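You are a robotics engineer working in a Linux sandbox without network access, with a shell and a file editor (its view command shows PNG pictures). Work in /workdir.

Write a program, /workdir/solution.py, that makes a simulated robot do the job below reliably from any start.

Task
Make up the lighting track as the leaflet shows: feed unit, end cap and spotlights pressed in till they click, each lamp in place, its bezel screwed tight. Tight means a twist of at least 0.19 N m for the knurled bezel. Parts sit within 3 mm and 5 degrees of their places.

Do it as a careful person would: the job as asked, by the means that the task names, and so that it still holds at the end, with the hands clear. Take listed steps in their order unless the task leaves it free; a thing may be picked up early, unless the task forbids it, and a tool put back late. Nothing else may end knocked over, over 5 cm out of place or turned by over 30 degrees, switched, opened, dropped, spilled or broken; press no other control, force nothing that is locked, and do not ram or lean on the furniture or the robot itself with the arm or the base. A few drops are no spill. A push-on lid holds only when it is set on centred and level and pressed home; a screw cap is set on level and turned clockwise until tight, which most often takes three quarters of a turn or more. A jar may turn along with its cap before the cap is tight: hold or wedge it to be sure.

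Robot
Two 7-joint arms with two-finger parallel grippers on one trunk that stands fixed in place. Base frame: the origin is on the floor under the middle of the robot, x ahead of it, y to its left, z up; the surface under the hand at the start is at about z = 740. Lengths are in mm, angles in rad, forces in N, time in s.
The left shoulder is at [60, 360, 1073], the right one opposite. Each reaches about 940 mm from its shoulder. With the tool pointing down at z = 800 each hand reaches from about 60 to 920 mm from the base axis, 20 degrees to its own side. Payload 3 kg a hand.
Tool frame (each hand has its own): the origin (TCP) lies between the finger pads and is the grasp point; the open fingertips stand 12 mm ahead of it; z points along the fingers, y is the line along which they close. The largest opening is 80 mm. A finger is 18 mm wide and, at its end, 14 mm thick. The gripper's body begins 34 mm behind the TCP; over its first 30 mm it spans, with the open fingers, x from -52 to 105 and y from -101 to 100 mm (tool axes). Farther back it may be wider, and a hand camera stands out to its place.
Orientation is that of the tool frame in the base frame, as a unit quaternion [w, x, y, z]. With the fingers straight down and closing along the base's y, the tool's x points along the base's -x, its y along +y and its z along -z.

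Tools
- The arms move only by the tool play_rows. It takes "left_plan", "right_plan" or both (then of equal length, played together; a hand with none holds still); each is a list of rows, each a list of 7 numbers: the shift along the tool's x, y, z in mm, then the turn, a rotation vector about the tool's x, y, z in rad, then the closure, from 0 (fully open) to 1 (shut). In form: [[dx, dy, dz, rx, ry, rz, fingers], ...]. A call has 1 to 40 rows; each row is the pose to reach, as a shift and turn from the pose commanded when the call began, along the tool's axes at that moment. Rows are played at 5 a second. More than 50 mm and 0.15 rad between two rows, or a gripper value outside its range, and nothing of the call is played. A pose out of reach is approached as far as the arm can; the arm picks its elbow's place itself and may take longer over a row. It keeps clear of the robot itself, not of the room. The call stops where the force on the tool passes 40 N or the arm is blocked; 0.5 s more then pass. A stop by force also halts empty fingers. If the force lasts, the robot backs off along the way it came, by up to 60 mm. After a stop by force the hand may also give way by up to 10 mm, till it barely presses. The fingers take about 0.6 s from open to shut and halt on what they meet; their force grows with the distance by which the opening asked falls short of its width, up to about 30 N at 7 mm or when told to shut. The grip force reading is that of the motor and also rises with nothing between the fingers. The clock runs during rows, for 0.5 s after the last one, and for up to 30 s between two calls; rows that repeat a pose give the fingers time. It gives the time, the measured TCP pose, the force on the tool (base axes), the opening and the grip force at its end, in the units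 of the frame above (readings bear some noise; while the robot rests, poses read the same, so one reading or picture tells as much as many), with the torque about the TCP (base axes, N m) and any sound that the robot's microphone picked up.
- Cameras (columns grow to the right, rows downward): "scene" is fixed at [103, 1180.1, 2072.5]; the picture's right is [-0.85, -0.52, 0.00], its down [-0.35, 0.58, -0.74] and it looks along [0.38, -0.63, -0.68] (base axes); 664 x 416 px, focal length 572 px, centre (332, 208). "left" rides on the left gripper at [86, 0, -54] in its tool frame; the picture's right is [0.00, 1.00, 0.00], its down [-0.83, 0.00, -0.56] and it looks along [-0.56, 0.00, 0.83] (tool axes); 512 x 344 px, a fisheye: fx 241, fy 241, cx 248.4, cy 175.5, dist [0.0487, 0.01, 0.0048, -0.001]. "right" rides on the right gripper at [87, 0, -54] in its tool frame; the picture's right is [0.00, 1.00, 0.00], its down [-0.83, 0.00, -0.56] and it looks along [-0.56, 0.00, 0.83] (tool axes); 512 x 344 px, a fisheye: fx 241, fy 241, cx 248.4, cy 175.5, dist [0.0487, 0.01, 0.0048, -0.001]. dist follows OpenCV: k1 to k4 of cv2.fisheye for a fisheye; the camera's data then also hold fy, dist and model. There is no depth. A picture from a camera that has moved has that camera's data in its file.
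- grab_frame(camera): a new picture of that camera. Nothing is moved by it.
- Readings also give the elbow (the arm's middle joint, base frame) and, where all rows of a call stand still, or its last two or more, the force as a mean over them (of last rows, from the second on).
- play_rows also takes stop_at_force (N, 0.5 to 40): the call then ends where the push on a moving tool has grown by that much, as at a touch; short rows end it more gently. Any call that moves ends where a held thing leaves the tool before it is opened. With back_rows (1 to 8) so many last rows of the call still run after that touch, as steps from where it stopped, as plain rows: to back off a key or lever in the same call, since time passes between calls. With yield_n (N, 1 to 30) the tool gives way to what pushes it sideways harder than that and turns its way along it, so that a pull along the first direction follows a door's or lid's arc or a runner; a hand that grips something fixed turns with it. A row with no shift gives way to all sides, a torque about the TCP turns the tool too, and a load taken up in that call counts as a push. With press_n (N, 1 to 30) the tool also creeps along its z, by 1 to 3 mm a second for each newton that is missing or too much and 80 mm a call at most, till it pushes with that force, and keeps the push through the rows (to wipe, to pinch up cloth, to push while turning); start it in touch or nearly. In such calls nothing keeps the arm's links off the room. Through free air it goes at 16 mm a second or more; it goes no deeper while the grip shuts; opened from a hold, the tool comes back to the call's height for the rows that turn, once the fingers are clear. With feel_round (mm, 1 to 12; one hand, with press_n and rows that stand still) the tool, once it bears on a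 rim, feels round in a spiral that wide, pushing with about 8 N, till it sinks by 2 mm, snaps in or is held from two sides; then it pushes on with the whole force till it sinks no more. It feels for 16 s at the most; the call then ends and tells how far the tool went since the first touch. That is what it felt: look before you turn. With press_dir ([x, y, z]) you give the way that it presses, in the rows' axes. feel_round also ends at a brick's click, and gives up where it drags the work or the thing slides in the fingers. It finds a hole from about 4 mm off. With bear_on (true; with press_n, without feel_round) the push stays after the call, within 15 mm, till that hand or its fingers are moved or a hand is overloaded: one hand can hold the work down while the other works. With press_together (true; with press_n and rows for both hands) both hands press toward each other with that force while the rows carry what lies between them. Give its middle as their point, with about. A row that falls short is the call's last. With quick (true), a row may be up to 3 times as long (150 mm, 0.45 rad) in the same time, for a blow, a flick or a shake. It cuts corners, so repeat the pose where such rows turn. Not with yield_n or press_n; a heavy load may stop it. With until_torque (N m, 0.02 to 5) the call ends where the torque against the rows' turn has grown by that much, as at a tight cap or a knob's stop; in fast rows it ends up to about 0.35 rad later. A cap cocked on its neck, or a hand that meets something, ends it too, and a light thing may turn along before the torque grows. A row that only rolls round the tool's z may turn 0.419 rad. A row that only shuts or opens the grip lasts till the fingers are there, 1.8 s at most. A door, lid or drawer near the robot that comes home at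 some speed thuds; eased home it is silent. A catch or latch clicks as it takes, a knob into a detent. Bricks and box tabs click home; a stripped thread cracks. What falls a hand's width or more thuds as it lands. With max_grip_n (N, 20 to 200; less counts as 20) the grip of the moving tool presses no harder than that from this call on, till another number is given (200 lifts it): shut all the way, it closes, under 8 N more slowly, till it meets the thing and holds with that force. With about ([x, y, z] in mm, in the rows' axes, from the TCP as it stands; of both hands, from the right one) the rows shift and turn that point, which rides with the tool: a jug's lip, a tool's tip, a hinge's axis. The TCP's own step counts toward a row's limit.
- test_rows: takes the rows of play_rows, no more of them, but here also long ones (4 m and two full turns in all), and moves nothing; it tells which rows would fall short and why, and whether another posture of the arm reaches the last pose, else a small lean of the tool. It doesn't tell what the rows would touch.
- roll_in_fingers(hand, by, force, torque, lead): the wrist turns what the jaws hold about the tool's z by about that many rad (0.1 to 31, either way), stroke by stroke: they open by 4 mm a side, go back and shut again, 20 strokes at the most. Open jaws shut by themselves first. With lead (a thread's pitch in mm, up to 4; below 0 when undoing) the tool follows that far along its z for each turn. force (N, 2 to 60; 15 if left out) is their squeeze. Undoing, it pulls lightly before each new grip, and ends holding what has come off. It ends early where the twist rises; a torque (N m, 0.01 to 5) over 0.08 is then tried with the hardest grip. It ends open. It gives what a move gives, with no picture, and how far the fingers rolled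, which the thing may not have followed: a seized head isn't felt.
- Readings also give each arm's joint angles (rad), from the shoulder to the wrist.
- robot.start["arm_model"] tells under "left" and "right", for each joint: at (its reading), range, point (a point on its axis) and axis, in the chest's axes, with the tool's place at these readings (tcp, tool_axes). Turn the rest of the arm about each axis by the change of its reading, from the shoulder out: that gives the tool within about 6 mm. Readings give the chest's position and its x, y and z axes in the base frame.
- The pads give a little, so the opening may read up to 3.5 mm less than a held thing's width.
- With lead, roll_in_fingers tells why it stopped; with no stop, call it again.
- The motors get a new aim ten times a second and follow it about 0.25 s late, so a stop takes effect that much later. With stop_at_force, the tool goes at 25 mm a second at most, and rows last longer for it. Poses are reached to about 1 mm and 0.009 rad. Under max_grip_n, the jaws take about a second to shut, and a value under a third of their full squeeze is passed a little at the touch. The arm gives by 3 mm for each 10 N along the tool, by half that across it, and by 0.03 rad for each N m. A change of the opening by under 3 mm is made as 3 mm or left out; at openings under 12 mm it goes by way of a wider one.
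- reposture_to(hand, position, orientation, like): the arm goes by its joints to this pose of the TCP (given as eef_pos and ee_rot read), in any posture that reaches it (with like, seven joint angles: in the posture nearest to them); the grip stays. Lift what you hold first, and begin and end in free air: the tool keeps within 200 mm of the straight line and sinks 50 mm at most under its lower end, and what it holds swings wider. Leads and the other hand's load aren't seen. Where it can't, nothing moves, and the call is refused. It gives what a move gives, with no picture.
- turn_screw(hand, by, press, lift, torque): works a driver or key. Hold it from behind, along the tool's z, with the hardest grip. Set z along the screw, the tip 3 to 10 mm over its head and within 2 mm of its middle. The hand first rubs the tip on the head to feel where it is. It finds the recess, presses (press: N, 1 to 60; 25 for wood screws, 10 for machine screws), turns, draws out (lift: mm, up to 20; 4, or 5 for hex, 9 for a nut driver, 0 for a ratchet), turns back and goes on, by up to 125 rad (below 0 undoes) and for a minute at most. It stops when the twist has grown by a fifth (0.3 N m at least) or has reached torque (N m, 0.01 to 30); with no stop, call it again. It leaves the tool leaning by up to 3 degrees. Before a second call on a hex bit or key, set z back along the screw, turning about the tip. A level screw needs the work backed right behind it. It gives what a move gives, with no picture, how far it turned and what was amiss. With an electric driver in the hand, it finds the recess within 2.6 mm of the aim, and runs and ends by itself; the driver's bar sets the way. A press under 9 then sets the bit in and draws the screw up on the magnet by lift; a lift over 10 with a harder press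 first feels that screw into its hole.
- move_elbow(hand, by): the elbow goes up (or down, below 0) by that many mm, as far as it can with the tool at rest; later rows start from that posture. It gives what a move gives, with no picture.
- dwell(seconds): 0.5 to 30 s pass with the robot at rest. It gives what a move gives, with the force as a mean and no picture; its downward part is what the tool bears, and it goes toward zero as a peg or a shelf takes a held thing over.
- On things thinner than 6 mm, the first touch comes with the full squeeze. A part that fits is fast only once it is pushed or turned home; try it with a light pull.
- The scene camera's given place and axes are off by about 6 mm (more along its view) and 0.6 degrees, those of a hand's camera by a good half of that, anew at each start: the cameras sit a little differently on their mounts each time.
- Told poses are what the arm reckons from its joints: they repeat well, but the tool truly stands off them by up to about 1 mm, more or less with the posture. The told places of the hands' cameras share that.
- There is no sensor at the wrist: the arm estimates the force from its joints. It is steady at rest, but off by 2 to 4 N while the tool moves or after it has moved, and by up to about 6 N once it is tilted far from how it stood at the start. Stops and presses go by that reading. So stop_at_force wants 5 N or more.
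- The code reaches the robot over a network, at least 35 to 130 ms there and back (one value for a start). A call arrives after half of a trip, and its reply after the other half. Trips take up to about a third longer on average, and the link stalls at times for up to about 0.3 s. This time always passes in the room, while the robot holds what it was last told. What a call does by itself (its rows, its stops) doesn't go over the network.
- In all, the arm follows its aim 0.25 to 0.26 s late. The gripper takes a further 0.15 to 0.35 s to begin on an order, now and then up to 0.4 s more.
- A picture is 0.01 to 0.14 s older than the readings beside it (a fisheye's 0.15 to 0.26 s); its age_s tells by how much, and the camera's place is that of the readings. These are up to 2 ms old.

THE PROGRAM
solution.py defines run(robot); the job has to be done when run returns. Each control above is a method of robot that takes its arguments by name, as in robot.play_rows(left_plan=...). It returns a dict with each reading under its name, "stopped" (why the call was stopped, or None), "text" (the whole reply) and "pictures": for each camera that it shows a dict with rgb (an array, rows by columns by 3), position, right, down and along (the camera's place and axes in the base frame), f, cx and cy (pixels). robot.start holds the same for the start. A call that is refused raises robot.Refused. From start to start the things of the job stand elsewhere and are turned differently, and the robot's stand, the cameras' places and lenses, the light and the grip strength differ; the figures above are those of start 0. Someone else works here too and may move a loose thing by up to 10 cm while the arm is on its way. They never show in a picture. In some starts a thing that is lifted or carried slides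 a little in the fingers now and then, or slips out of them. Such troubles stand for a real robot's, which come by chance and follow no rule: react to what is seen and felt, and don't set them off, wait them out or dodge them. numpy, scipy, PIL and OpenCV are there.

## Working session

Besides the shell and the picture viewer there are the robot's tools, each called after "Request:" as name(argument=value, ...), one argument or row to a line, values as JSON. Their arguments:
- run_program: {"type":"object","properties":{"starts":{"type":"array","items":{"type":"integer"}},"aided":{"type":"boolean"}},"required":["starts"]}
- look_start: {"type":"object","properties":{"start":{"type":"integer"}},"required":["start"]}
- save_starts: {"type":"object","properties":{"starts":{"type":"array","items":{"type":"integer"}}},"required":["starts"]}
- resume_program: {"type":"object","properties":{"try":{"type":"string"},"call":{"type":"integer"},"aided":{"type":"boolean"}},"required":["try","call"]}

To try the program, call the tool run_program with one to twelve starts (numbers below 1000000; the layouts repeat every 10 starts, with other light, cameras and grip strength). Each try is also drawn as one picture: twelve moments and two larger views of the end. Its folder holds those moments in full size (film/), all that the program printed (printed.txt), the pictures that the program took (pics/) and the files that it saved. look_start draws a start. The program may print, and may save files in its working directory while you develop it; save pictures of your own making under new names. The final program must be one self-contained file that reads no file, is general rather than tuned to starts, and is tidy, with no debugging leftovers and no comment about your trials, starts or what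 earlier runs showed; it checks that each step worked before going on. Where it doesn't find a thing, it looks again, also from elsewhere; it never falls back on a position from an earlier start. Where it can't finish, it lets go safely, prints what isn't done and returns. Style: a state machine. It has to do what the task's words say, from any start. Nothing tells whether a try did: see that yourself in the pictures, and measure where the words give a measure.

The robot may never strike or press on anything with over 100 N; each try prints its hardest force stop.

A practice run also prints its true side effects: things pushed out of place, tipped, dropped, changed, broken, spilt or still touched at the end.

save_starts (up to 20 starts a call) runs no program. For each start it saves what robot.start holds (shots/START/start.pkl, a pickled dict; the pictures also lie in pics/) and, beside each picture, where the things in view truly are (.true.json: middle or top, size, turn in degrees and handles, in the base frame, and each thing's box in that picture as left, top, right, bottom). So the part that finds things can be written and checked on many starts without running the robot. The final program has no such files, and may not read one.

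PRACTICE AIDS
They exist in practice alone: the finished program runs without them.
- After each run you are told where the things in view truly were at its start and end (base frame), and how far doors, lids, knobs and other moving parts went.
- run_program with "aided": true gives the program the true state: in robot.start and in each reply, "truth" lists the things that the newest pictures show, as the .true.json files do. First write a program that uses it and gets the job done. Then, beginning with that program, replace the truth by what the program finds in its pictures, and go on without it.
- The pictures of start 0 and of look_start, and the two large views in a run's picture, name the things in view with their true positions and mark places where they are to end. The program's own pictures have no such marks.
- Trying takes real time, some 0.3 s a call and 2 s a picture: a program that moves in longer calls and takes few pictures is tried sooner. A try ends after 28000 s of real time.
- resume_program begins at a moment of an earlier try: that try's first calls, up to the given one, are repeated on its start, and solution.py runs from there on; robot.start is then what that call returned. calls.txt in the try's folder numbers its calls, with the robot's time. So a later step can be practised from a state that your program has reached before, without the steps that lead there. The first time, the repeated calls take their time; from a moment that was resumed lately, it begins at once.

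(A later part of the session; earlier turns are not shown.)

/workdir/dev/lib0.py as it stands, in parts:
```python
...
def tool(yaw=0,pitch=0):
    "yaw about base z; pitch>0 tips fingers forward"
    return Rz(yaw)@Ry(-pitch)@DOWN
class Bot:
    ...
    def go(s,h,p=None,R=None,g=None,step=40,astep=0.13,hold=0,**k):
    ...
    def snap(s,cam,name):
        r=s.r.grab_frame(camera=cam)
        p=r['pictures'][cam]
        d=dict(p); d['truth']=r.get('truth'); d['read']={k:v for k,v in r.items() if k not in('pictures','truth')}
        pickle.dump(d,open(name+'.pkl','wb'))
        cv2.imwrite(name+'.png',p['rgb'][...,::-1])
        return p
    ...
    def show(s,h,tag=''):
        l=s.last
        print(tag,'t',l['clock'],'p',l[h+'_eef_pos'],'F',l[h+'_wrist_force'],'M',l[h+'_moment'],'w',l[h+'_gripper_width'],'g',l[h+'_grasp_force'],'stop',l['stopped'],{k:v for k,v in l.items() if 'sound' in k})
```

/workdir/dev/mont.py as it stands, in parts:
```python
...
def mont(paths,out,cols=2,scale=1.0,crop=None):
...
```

View /workdir/v/a.png

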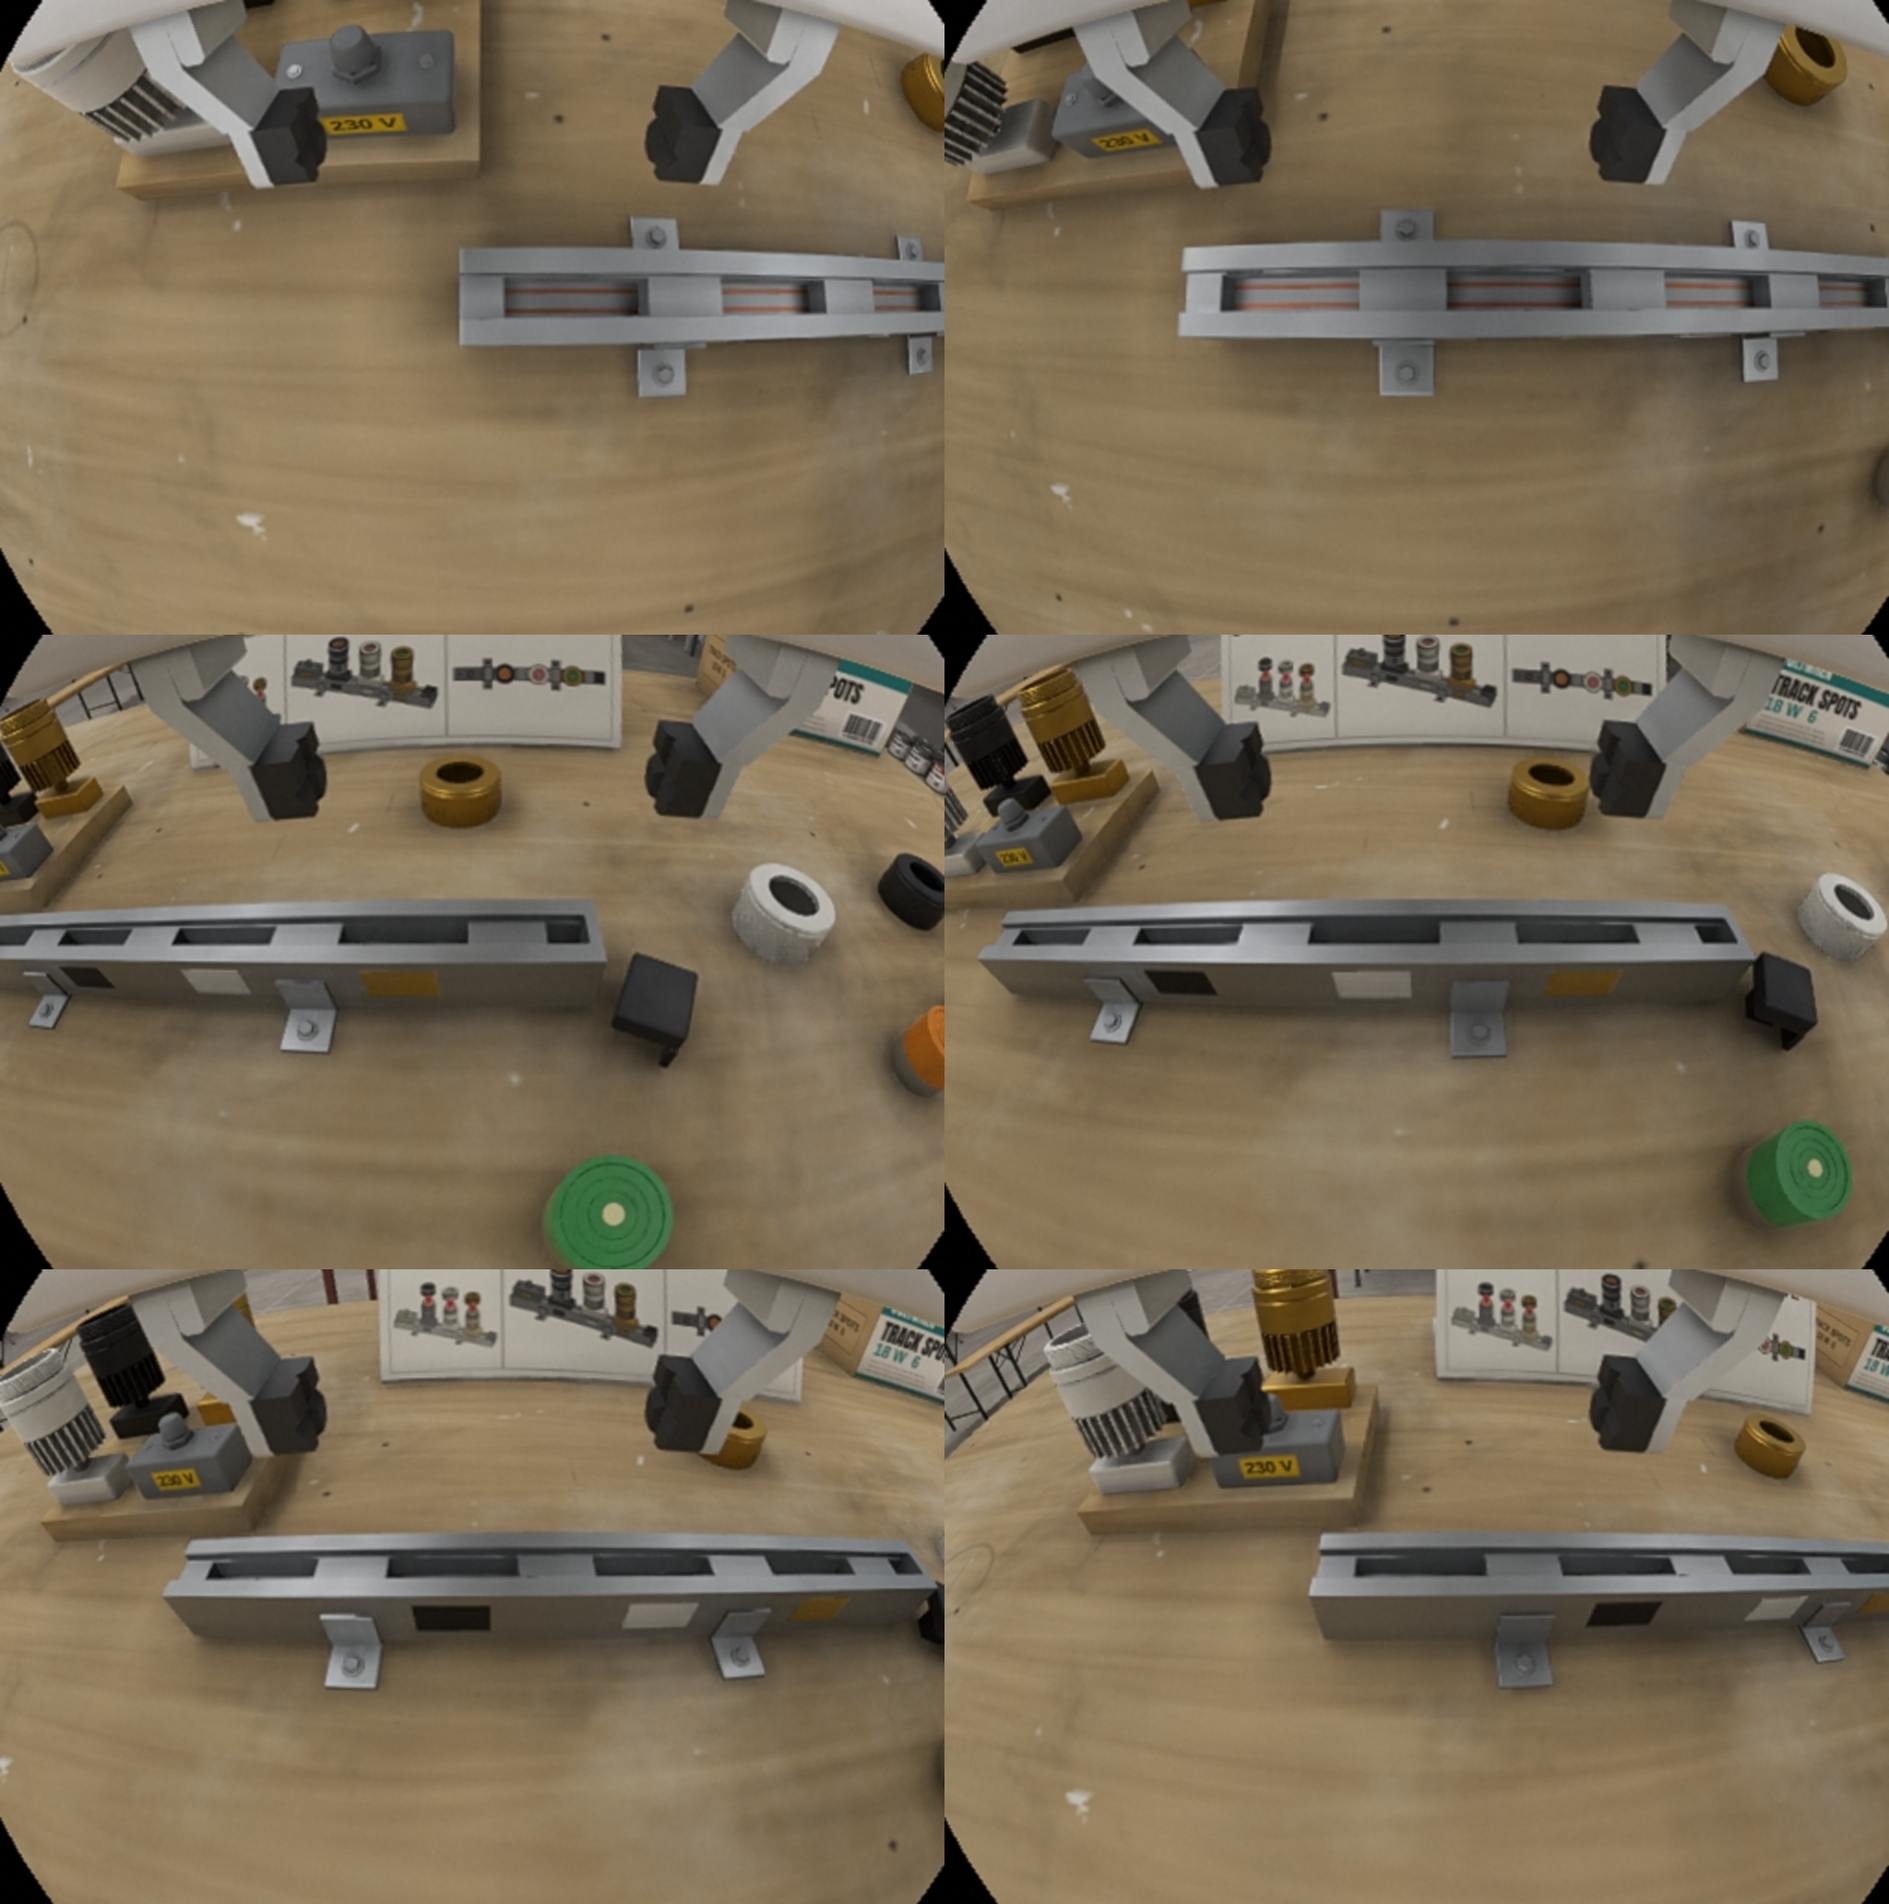

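View /workdir/v/b.png

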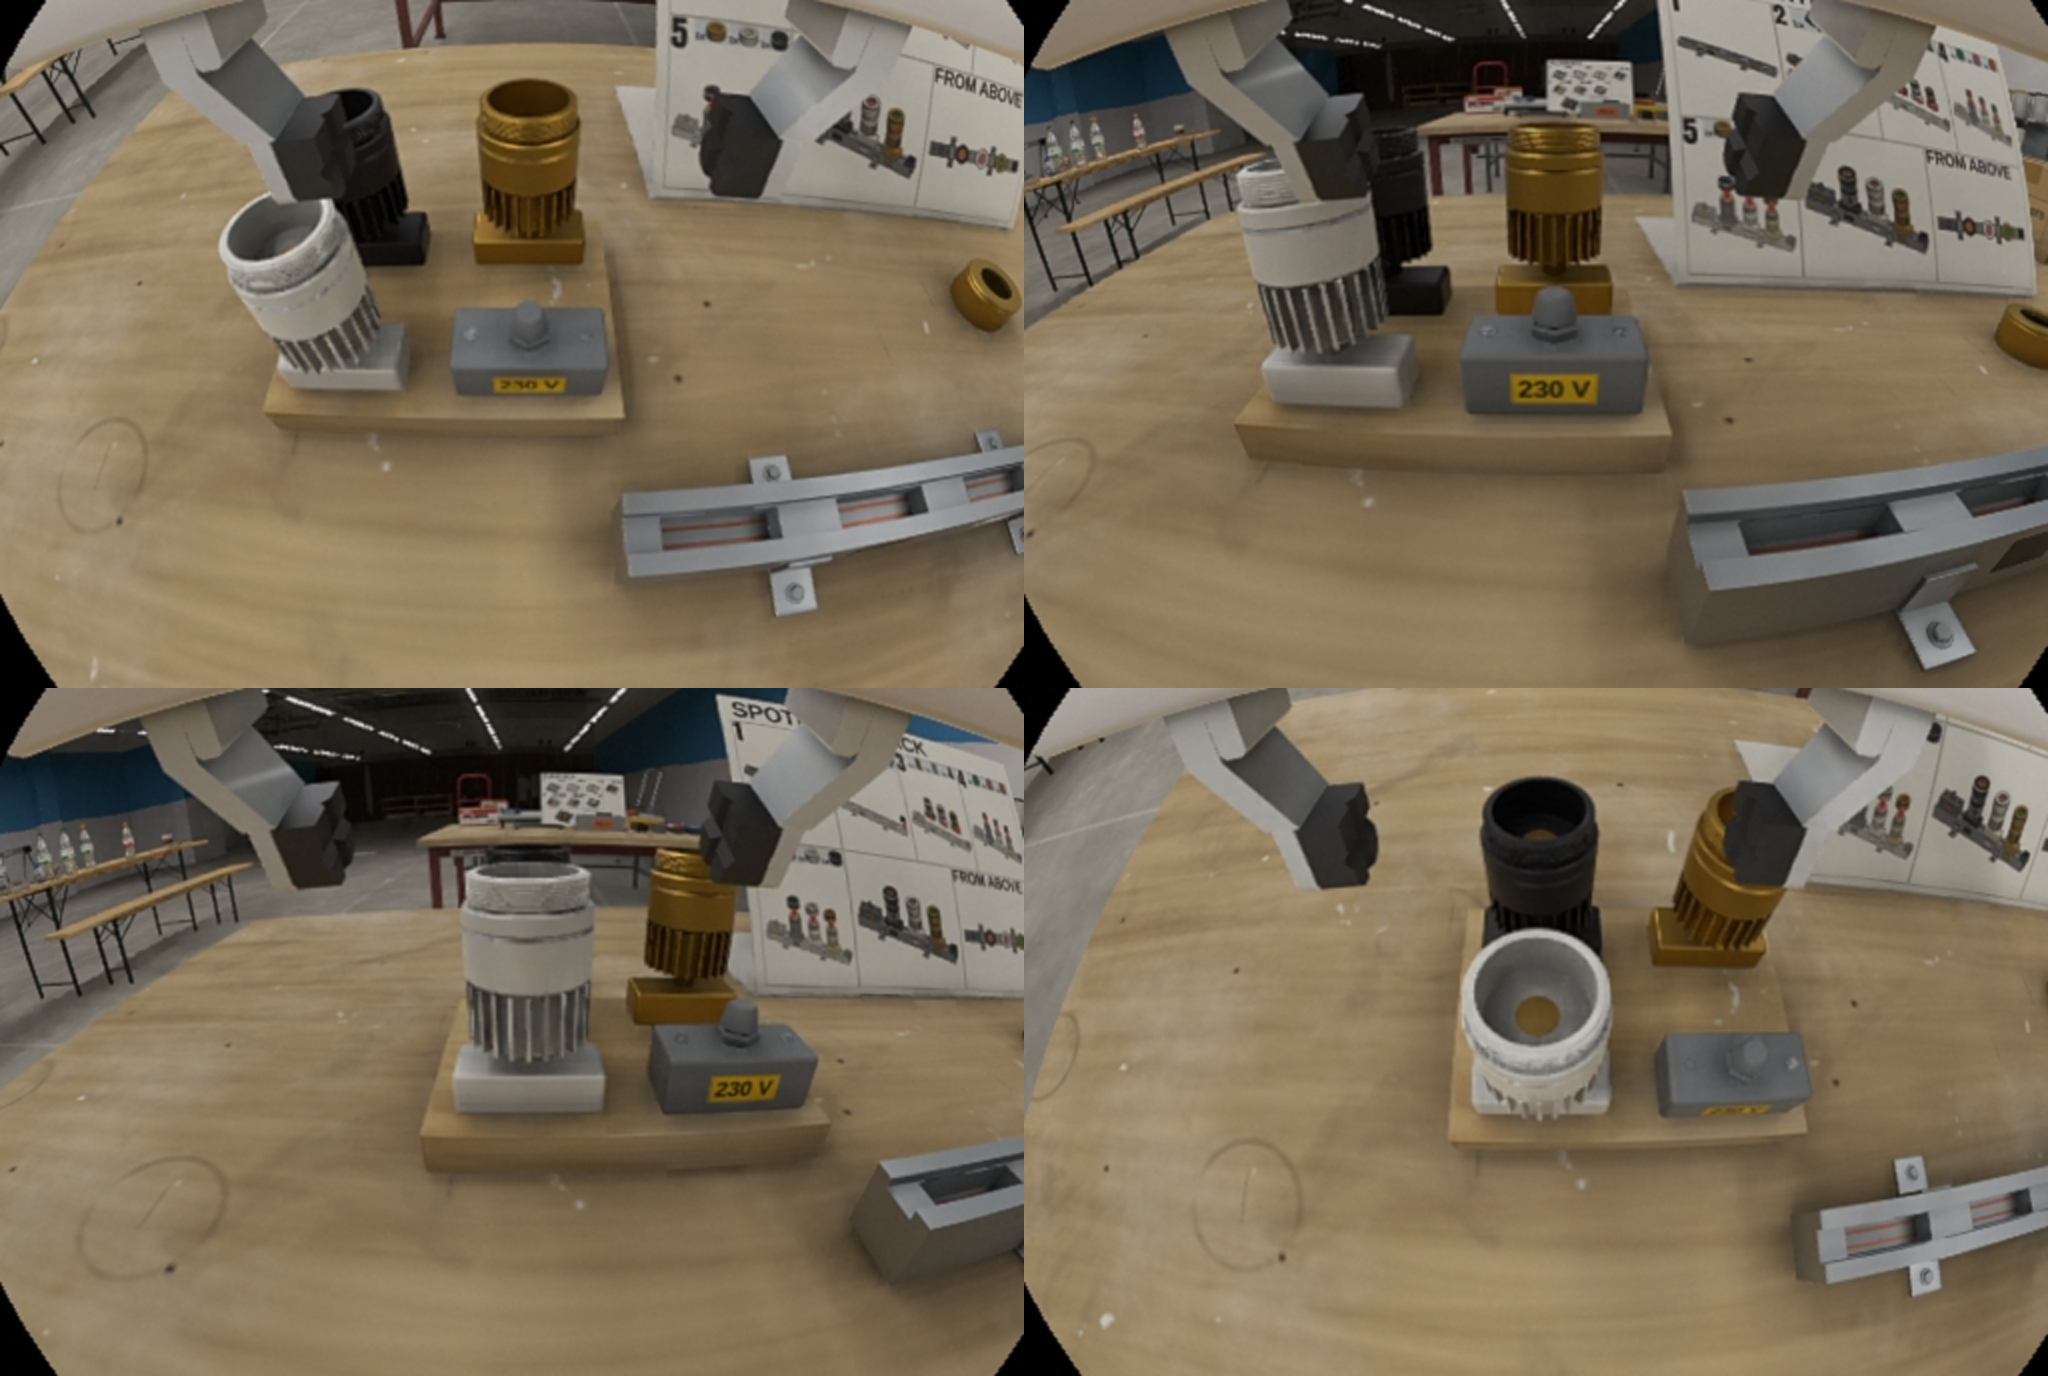

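View /workdir/v/c.png

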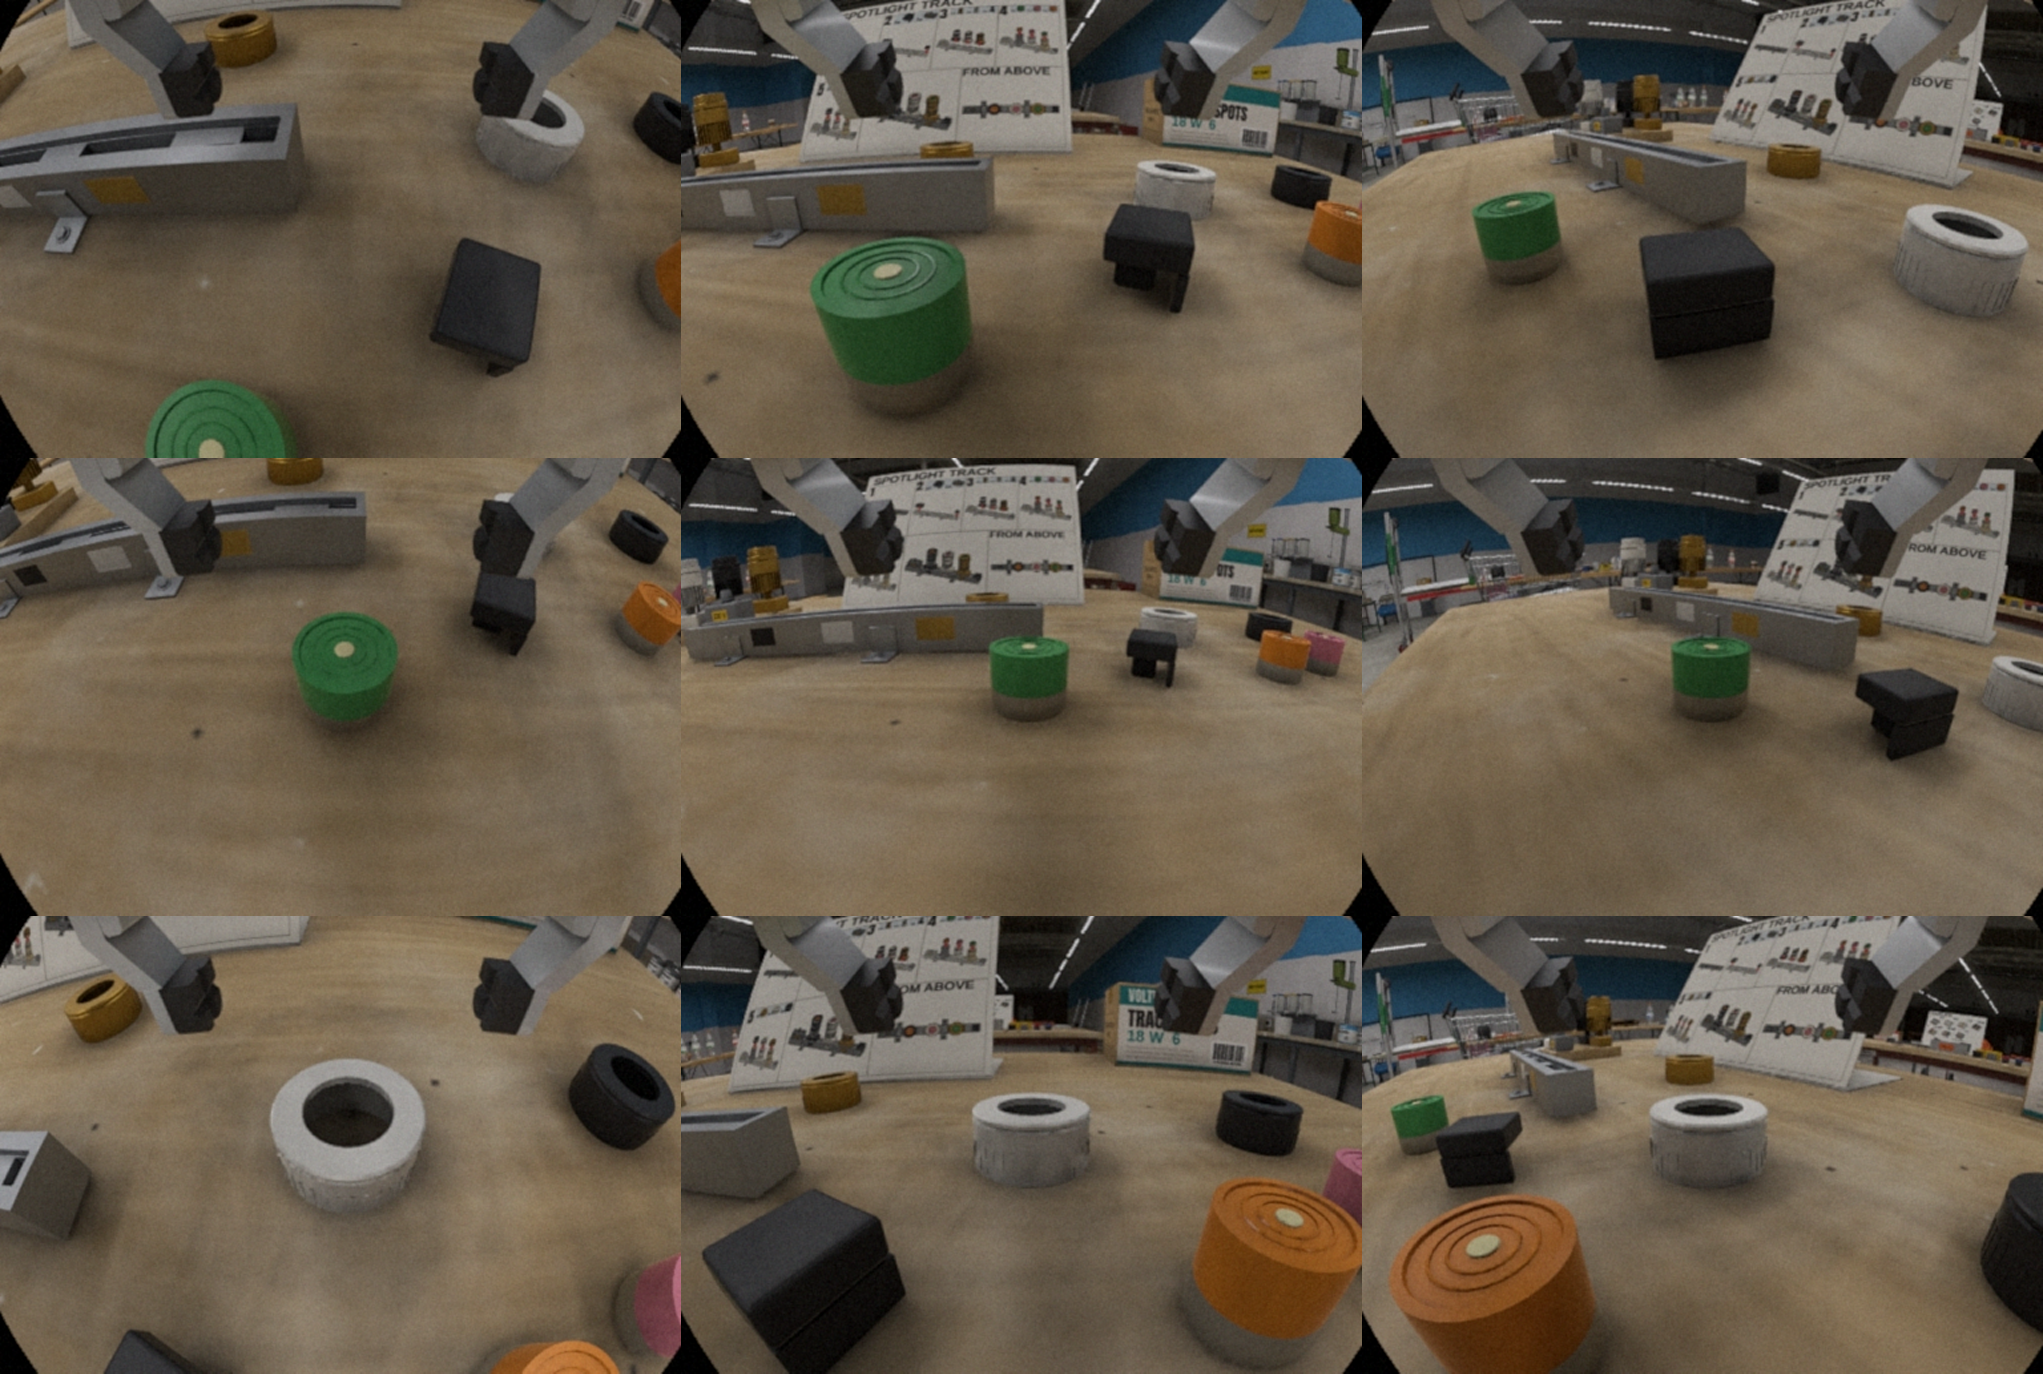

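```bash
cd /workdir; cat > dev/cam0.py <<'E'
import numpy as np,cv2,pickle
def proj(p,X):
    X=np.asarray(X,float); R=np.array([p['right'],p['down'],p['along']]); c=(X-p['position'])@R.T
    if p.get('model')=='fisheye':
        r=np.hypot(c[...,0],c[...,1])+1e-9; t=np.arctan2(r,c[...,2]); k=p['dist']; t2=t*t
        s=t*(1+t2*(k[0]+t2*(k[1]+t2*(k[2]+t2*k[3]))))/r
        return np.stack([p['f']*s*c[...,0]+p['cx'],p['fy']*s*c[...,1]+p['cy']],-1)
    return np.stack([p['f']*c[...,0]/c[...,2]+p['cx'],p['f']*c[...,1]/c[...,2]+p['cy']],-1)
def rect(p,o,u,v,ur,vr,res=0.5):
    U,V=np.meshgrid(np.arange(ur[0],ur[1],res),np.arange(vr[0],vr[1],res))
    X=np.array(o)+U[...,None]*np.array(u)+V[...,None]*np.array(v)
    m=proj(p,X).astype(np.float32)
    return cv2.remap(p['rgb'][...,::-1].copy(),m[...,0],m[...,1],cv2.INTER_CUBIC)
def load(f): return pickle.load(open(f,'rb'))
E
python3 - <<'E'
import sys; sys.path.insert(0,'dev')
from cam0 import *; from mont import mont
ims=[]
for s in range(10):
    d=load(f'shots/{s}/start.pkl')
    print(s,[(c,d['pictures'][c]['f'],d['pictures'][c]['cx'],d['pictures'][c]['cy'],d['pictures'][c]['rgb'].shape) for c in ('left','right','scene')],d['left_eef_pos'],d['right_eef_pos'])
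    ims.append(rect(d['pictures']['left'],(0,0,780),(0,-1,0),(-1,0,0),(-600,150),(-900,-550),1.0))
mont(ims,'v/a.png',2,1)
E
cat dev/lib0.py > solution.py; cat >> solution.py <<'E'
def run(robot):
    b=Bot(robot)
    b.go('right',[520,-120,1000],tool(0))
    def look(n,yaw,pitch,tg,d):
        R=tool(yaw,pitch); along=R@np.array([-.5618,0,.8273])
        c=np.array(tg)-along*d
        b.go('left',c-R@np.array([86,0,-54.]),R,hold=2); b.show('left'); b.show('right'); b.snap('left',n)
    b.go('left',[520,300,1050],tool(0))
    b.go('left',[520,300,1050],tool(-np.pi/2,0.5))
    look('side',-np.pi/2,0.975,(520,-120,1030),330)
    b.go('right',[520,-120,1000],tool(-np.pi/2))
    look('front',-np.pi/2,0.975,(520,-120,1030),300)
    b.go('right',[520,-120,1000],tool(np.pi/4))
    b.go('right',[520,-120,1000],tool(np.pi/2))
    look('back',-np.pi/2,0.975,(520,-120,1030),300)
    b.go('right',g=1,hold=4)
    b.go('right',[520,-120,1000],tool(0))
    look('side2',-np.pi/2,0.975,(520,-120,1010),290); b.snap('right','shut')
E
```

```text
0 [('left', 241.0, 248.4, 175.5, (344, 512, 3)), ('right', 241.0, 248.4, 175.5, (344, 512, 3)), ('scene', 571.5, 332.0, 208.0, (416, 664, 3))] [650.1, 203.3, 1062.5] [598.8, -339.5, 1067.6]
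1 [('left', 241.0, 248.4, 175.5, (344, 512, 3)), ('right', 241.0, 248.4, 175.5, (344, 512, 3)), ('scene', 438.8, 332.0, 208.0, (416, 664, 3))] [551.7, 158.8, 1066.4] [450.2, -321.2, 1062.4]
2 [('left', 241.0, 248.4, 175.5, (344, 512, 3)), ('right', 241.0, 248.4, 175.5, (344, 512, 3)), ('scene', 546.1, 332.0, 208.0, (416, 664, 3))] [634.5, 190.8, 1014.8] [578.9, -389.4, 1024.2]
3 [('left', 241.0, 248.4, 175.5, (344, 512, 3)), ('right', 241.0, 248.4, 175.5, (344, 512, 3)), ('scene', 415.5, 332.0, 208.0, (416, 664, 3))] [515.6, 219.1, 1044.0] [602.1, -196.6, 1075.8]
4 [('left', 241.0, 248.4, 175.5, (344, 512, 3)), ('right', 241.0, 248.4, 175.5, (344, 512, 3)), ('scene', 571.5, 332.0, 208.0, (416, 664, 3))] [649.7, 215.9, 1017.9] [480.5, -323.0, 1076.6]
5 [('left', 241.0, 248.4, 175.5, (344, 512, 3)), ('right', 241.0, 248.4, 175.5, (344, 512, 3)), ('scene', 487.2, 332.0, 208.0, (416, 664, 3))] [528.9, 138.9, 991.3] [535.0, -298.5, 1015.7]
6 [('left', 241.0, 248.4, 175.5, (344, 512, 3)), ('right', 241.0, 248.4, 175.5, (344, 512, 3)), ('scene', 374.3, 332.0, 208.0, (416, 664, 3))] [444.8, 297.4, 1009.6] [564.8, -170.5, 992.1]
7 [('left', 241.0, 248.4, 175.5, (344, 512, 3)), ('right', 241.0, 248.4, 175.5, (344, 512, 3)), ('scene', 571.5, 332.0, 208.0, (416, 664, 3))] [562.0, 99.5, 1074.4] [518.7, -322.5, 1072.4]
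8 [('left', 241.0, 248.4, 175.5, (344, 512, 3)), ('right', 241.0, 248.4, 175.5, (344, 512, 3)), ('scene', 461.3, 332.0, 208.0, (416, 664, 3))] [625.1, 127.0, 999.7] [513.1, -280.5, 1024.9]
9 [('left', 241.0, 248.4, 175.5, (344, 512, 3)), ('right', 241.0, 248.4, 175.5, (344, 512, 3)), ('scene', 571.5, 332.0, 208.0, (416, 664, 3))] [522.1, 191.7, 1073.0] [473.2, -243.5, 1078.8]
```

Request:
run_program(
  starts=[2],
  aided=true,
)

```text
start 2: the program ran to its end; ended at 27 s after 17 calls; force stops 0; side effects: none; picture: runs/005_start2/film.png
truly, at the start (base frame, mm): lamp module middle [599.0, -76.0, 756.0], turned -105.0 degrees; lamp module middle [661.0, -252.0, 756.0], turned -56.0 degrees; lamp module middle [700.0, -109.0, 756.0], turned -71.0 degrees; track feed unit middle [750.0, 460.0, 778.0], turned -120.0 degrees; track end cap middle [808.0, 42.0, 754.0], turned -103.0 degrees; spotlight body middle [872.0, 500.0, 806.0], turned -120.0 degrees; knurled bezel middle [818.0, -285.0, 754.0], turned -116.0 degrees; spotlight body middle [798.0, 543.0, 806.0], turned -120.0 degrees; knurled bezel middle [807.0, -197.0, 754.0], turned -107.0 degrees; spotlight body middle [824.0, 417.0, 806.0], turned -120.0 degrees; knurled bezel middle [801.0, -80.0, 754.0], turned -90.0 degrees; slotted block middle [811.0, 480.0, 751.0], turned -120.0 degrees
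truly, at the end (base frame, mm): lamp module middle [599.0, -76.0, 756.0], turned -105.0 degrees; lamp module middle [661.0, -252.0, 756.0], turned -56.0 degrees; lamp module middle [700.0, -109.0, 756.0], turned -71.0 degrees; track feed unit middle [750.0, 460.0, 778.0], turned -120.0 degrees; track end cap middle [808.0, 42.0, 754.0], turned -103.0 degrees; spotlight body middle [872.0, 500.0, 806.0], turned -120.0 degrees; knurled bezel middle [818.0, -285.0, 754.0], turned -116.0 degrees; spotlight body middle [798.0, 543.0, 806.0], turned -120.0 degrees; knurled bezel middle [807.0, -197.0, 754.0], turned -107.0 degrees; spotlight body middle [824.0, 417.0, 806.0], turned -120.0 degrees; knurled bezel middle [801.0, -80.0, 754.0], turned -90.0 degrees
 t 8.6 p [520.9, 117.2, 1069.6] F [-0.7, -0.5, -0.5] M [-0.05, 0.02, 0.11] w 80.1 g 0.0 stop None {}
 t 8.6 p [520.1, -120.4, 999.6] F [2.4, 2.0, 0.6] M [-0.24, 0.29, 0.0] w 80.1 g 0.0 stop None {}
 t 13.0 p [519.7, 86.5, 1070.5] F [-1.1, 0.0, 0.1] M [-0.02, -0.06, 0.27] w 80.1 g 0.1 stop None {}
 t 13.0 p [519.9, -119.6, 1000.0] F [1.7, 1.0, 1.6] M [-0.24, 0.22, 0.07] w 80.1 g 0.0 stop None {}
 t 20.5 p [519.8, 87.0, 1070.4] F [-0.8, -0.4, 0.4] M [-0.01, 0.03, 0.21] w 80.1 g 0.1 stop None {}
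 t 20.5 p [520.2, -120.1, 1000.1] F [2.0, 0.7, 0.1] M [-0.1, 0.26, 0.05] w 80.1 g 0.0 stop None {}
 t 27.3 p [520.3, 77.2, 1050.5] F [-0.6, 0.6, -1.2] M [-0.12, -0.03, 0.12] w 80.1 g 0.1 stop None {}
 t 27.3 p [519.5, -119.9, 1000.0] F [1.3, 0.8, 1.0] M [-0.21, 0.17, 0.02] w 0.0 g 29.9 stop None {}
```

View /workdir/v/a.png

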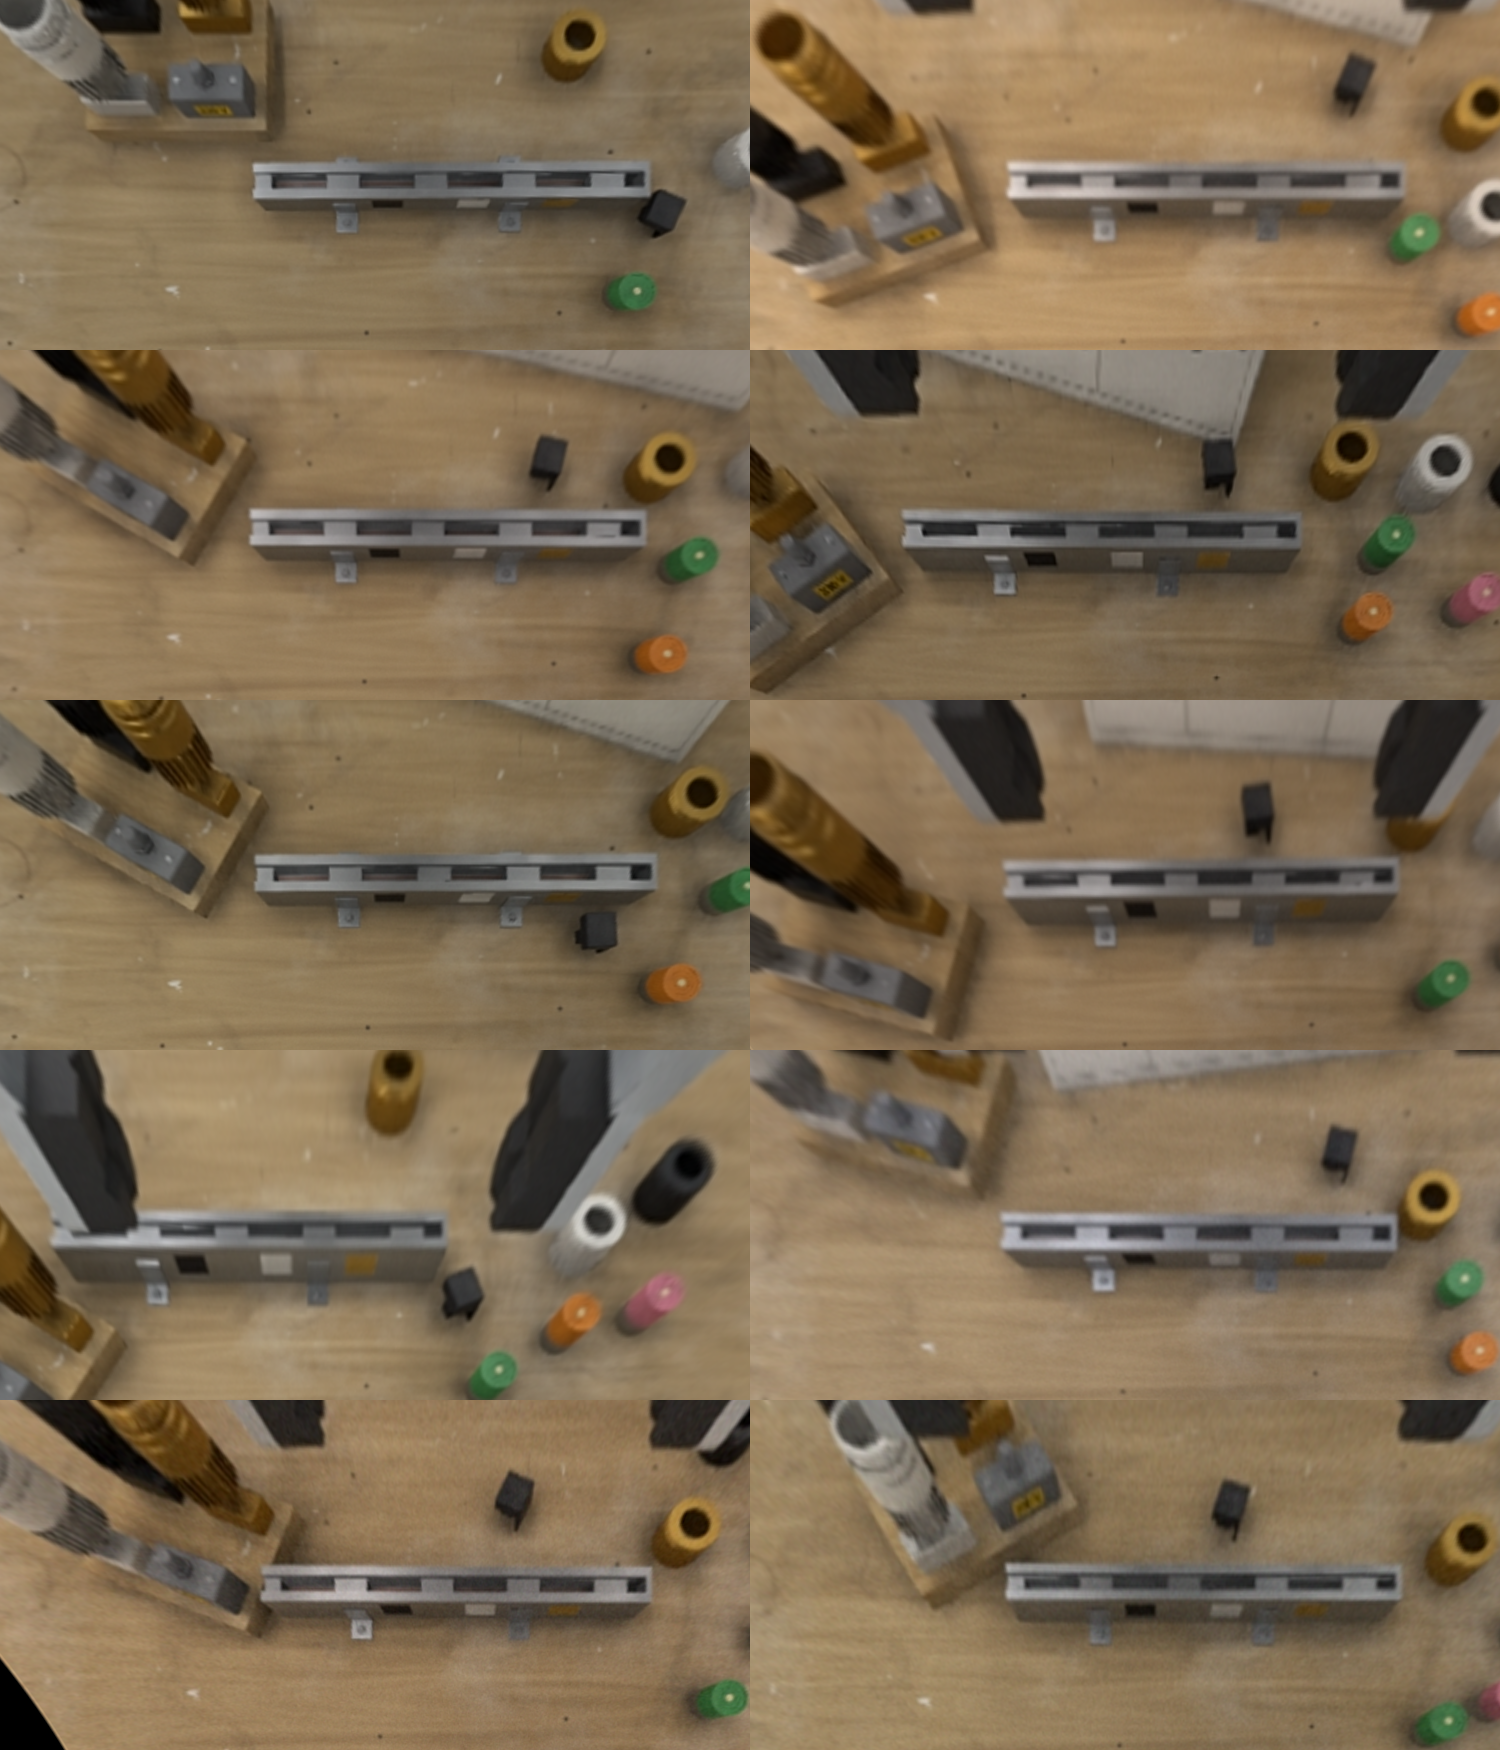

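```bash
cd /workdir; python3 - <<'E'
import sys; sys.path.insert(0,'dev')
from cam0 import *; from mont import mont
ims=[]
for n in ['side','front','back','side2']:
    p=load(f'runs/005_start2/{n}.pkl')
    im=rect(p,(520,-120,1000),(-1,0,0),(0,0,-1),(-150,150),(-190,30),0.35)
    for k in range(-140,141,20):
        x=int((k+150)/.35); cv2.line(im,(x,0),(x,8),(0,255,255)); cv2.putText(im,str(k),(x-12,22),0,.35,(0,255,255))
    for k in range(-180,21,20):
        y=int((k+190)/.35); cv2.line(im,(0,y),(8,y),(0,255,255)); cv2.putText(im,str(k),(10,y+4),0,.35,(0,255,255))
    for a in range(-140,141,20):
        for k in range(-180,21,20): cv2.circle(im,(int((a+150)/.35),int((k+190)/.35)),1,(0,0,255),-1)
    ims.append(im)
mont(ims,'v/a.png',2,1)
E
```

```text
(no output)
```

View /workdir/v/a.png

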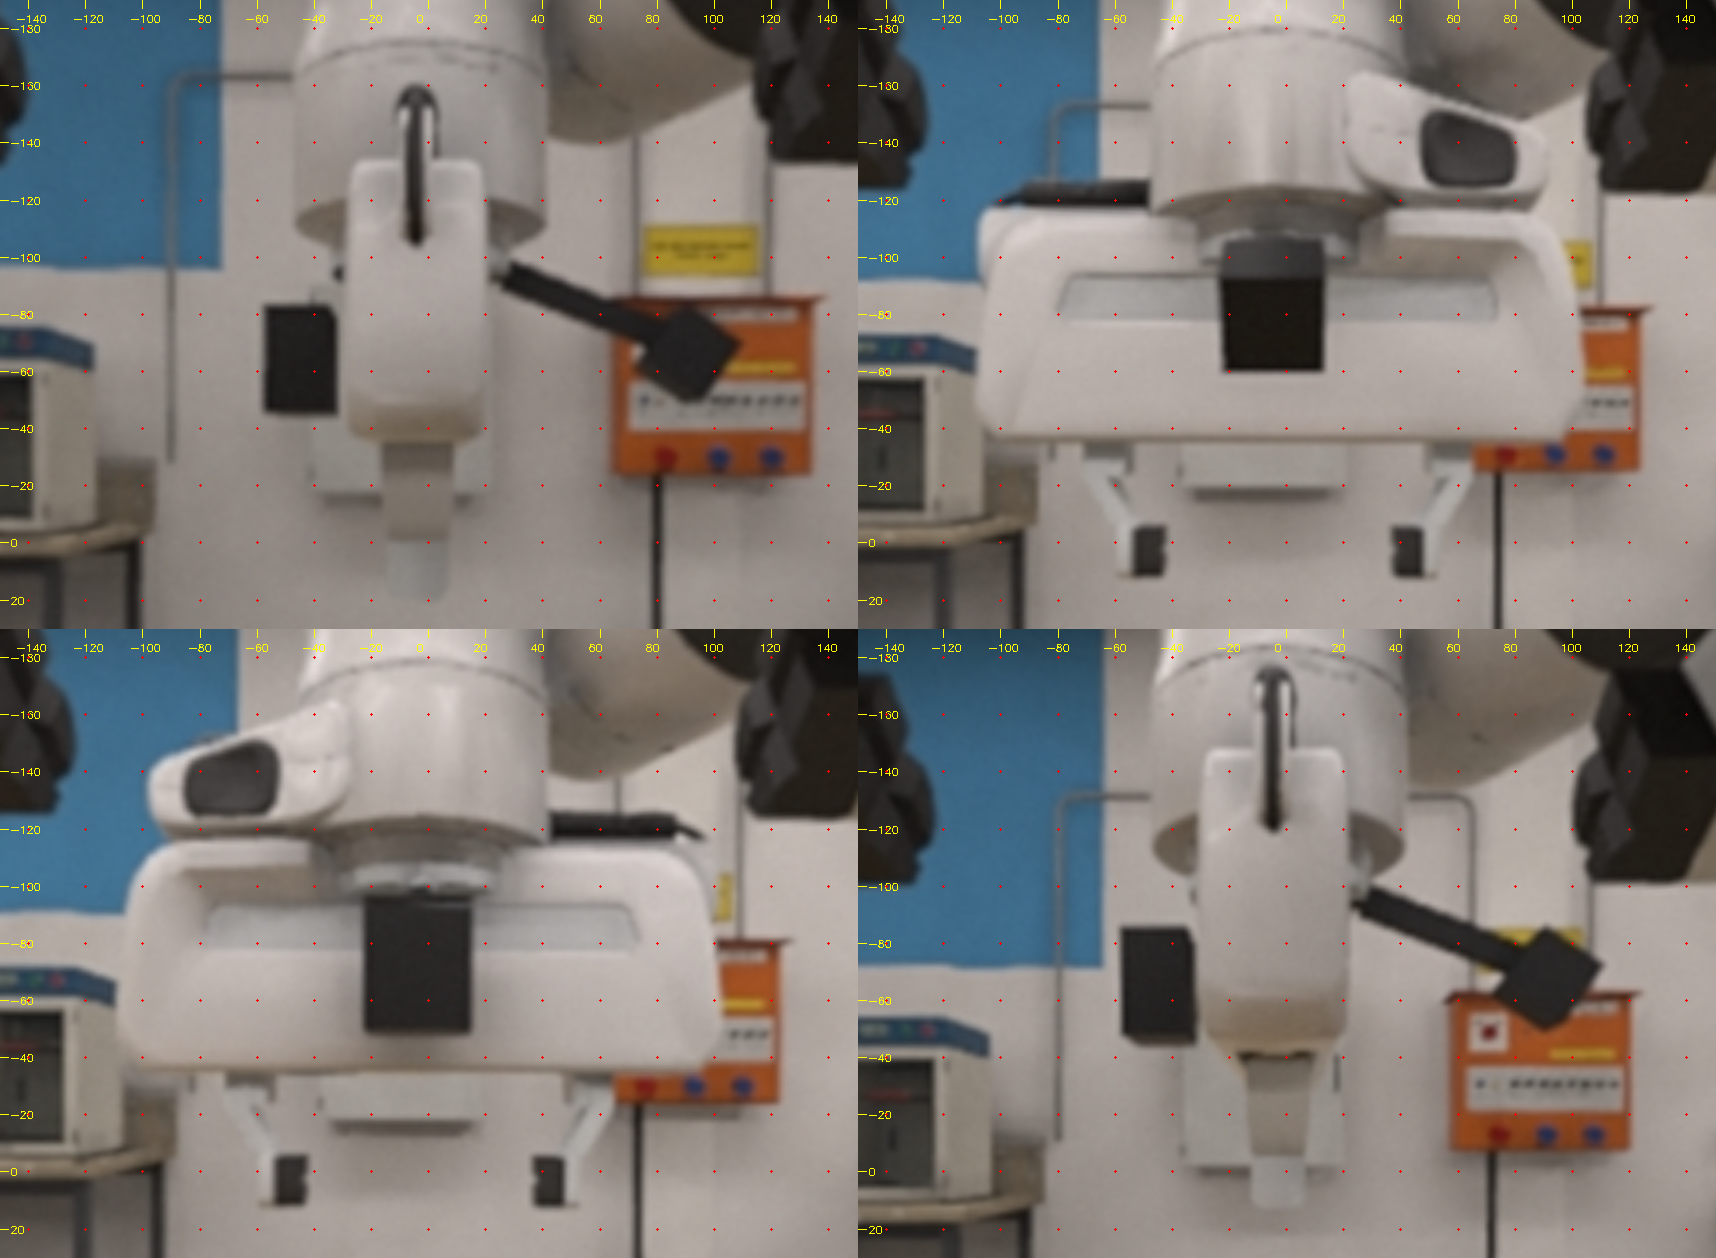

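```bash
cd /workdir; cat >> dev/cam0.py <<'E'
def grid(im,ur,vr,res,step=10,lab=20):
    for k in range(int(np.ceil(ur[0]/step))*step,int(ur[1]),step):
        x=int(round((k-ur[0])/res))
        if k%lab==0: cv2.putText(im,str(k),(x-12,12),0,.38,(0,255,255))
        for j in range(int(np.ceil(vr[0]/step))*step,int(vr[1]),step):
            cv2.circle(im,(x,int(round((j-vr[0])/res))),1,(0,0,255),-1)
    for j in range(int(np.ceil(vr[0]/step))*step,int(vr[1]),step):
        if j%lab==0: cv2.putText(im,str(j),(0,int((j-vr[0])/res)+4),0,.38,(0,255,255))
    return im
E
python3 - <<'E'
import sys; sys.path.insert(0,'dev')
from cam0 import *; from mont import mont
ims=[]
for n in ['top0','top2','obl0','obl2']:
    p=load(f'runs/004_start0/{n}.pkl')
    ur,vr=(-220,220),(-45,55)
    ims.append(grid(rect(p,(718,148,780),(0,-1,0),(-1,0,0),ur,vr,0.25),ur,vr,0.25))
mont(ims,'v/a.png',1,1)
E
```

```text
(no output)
```

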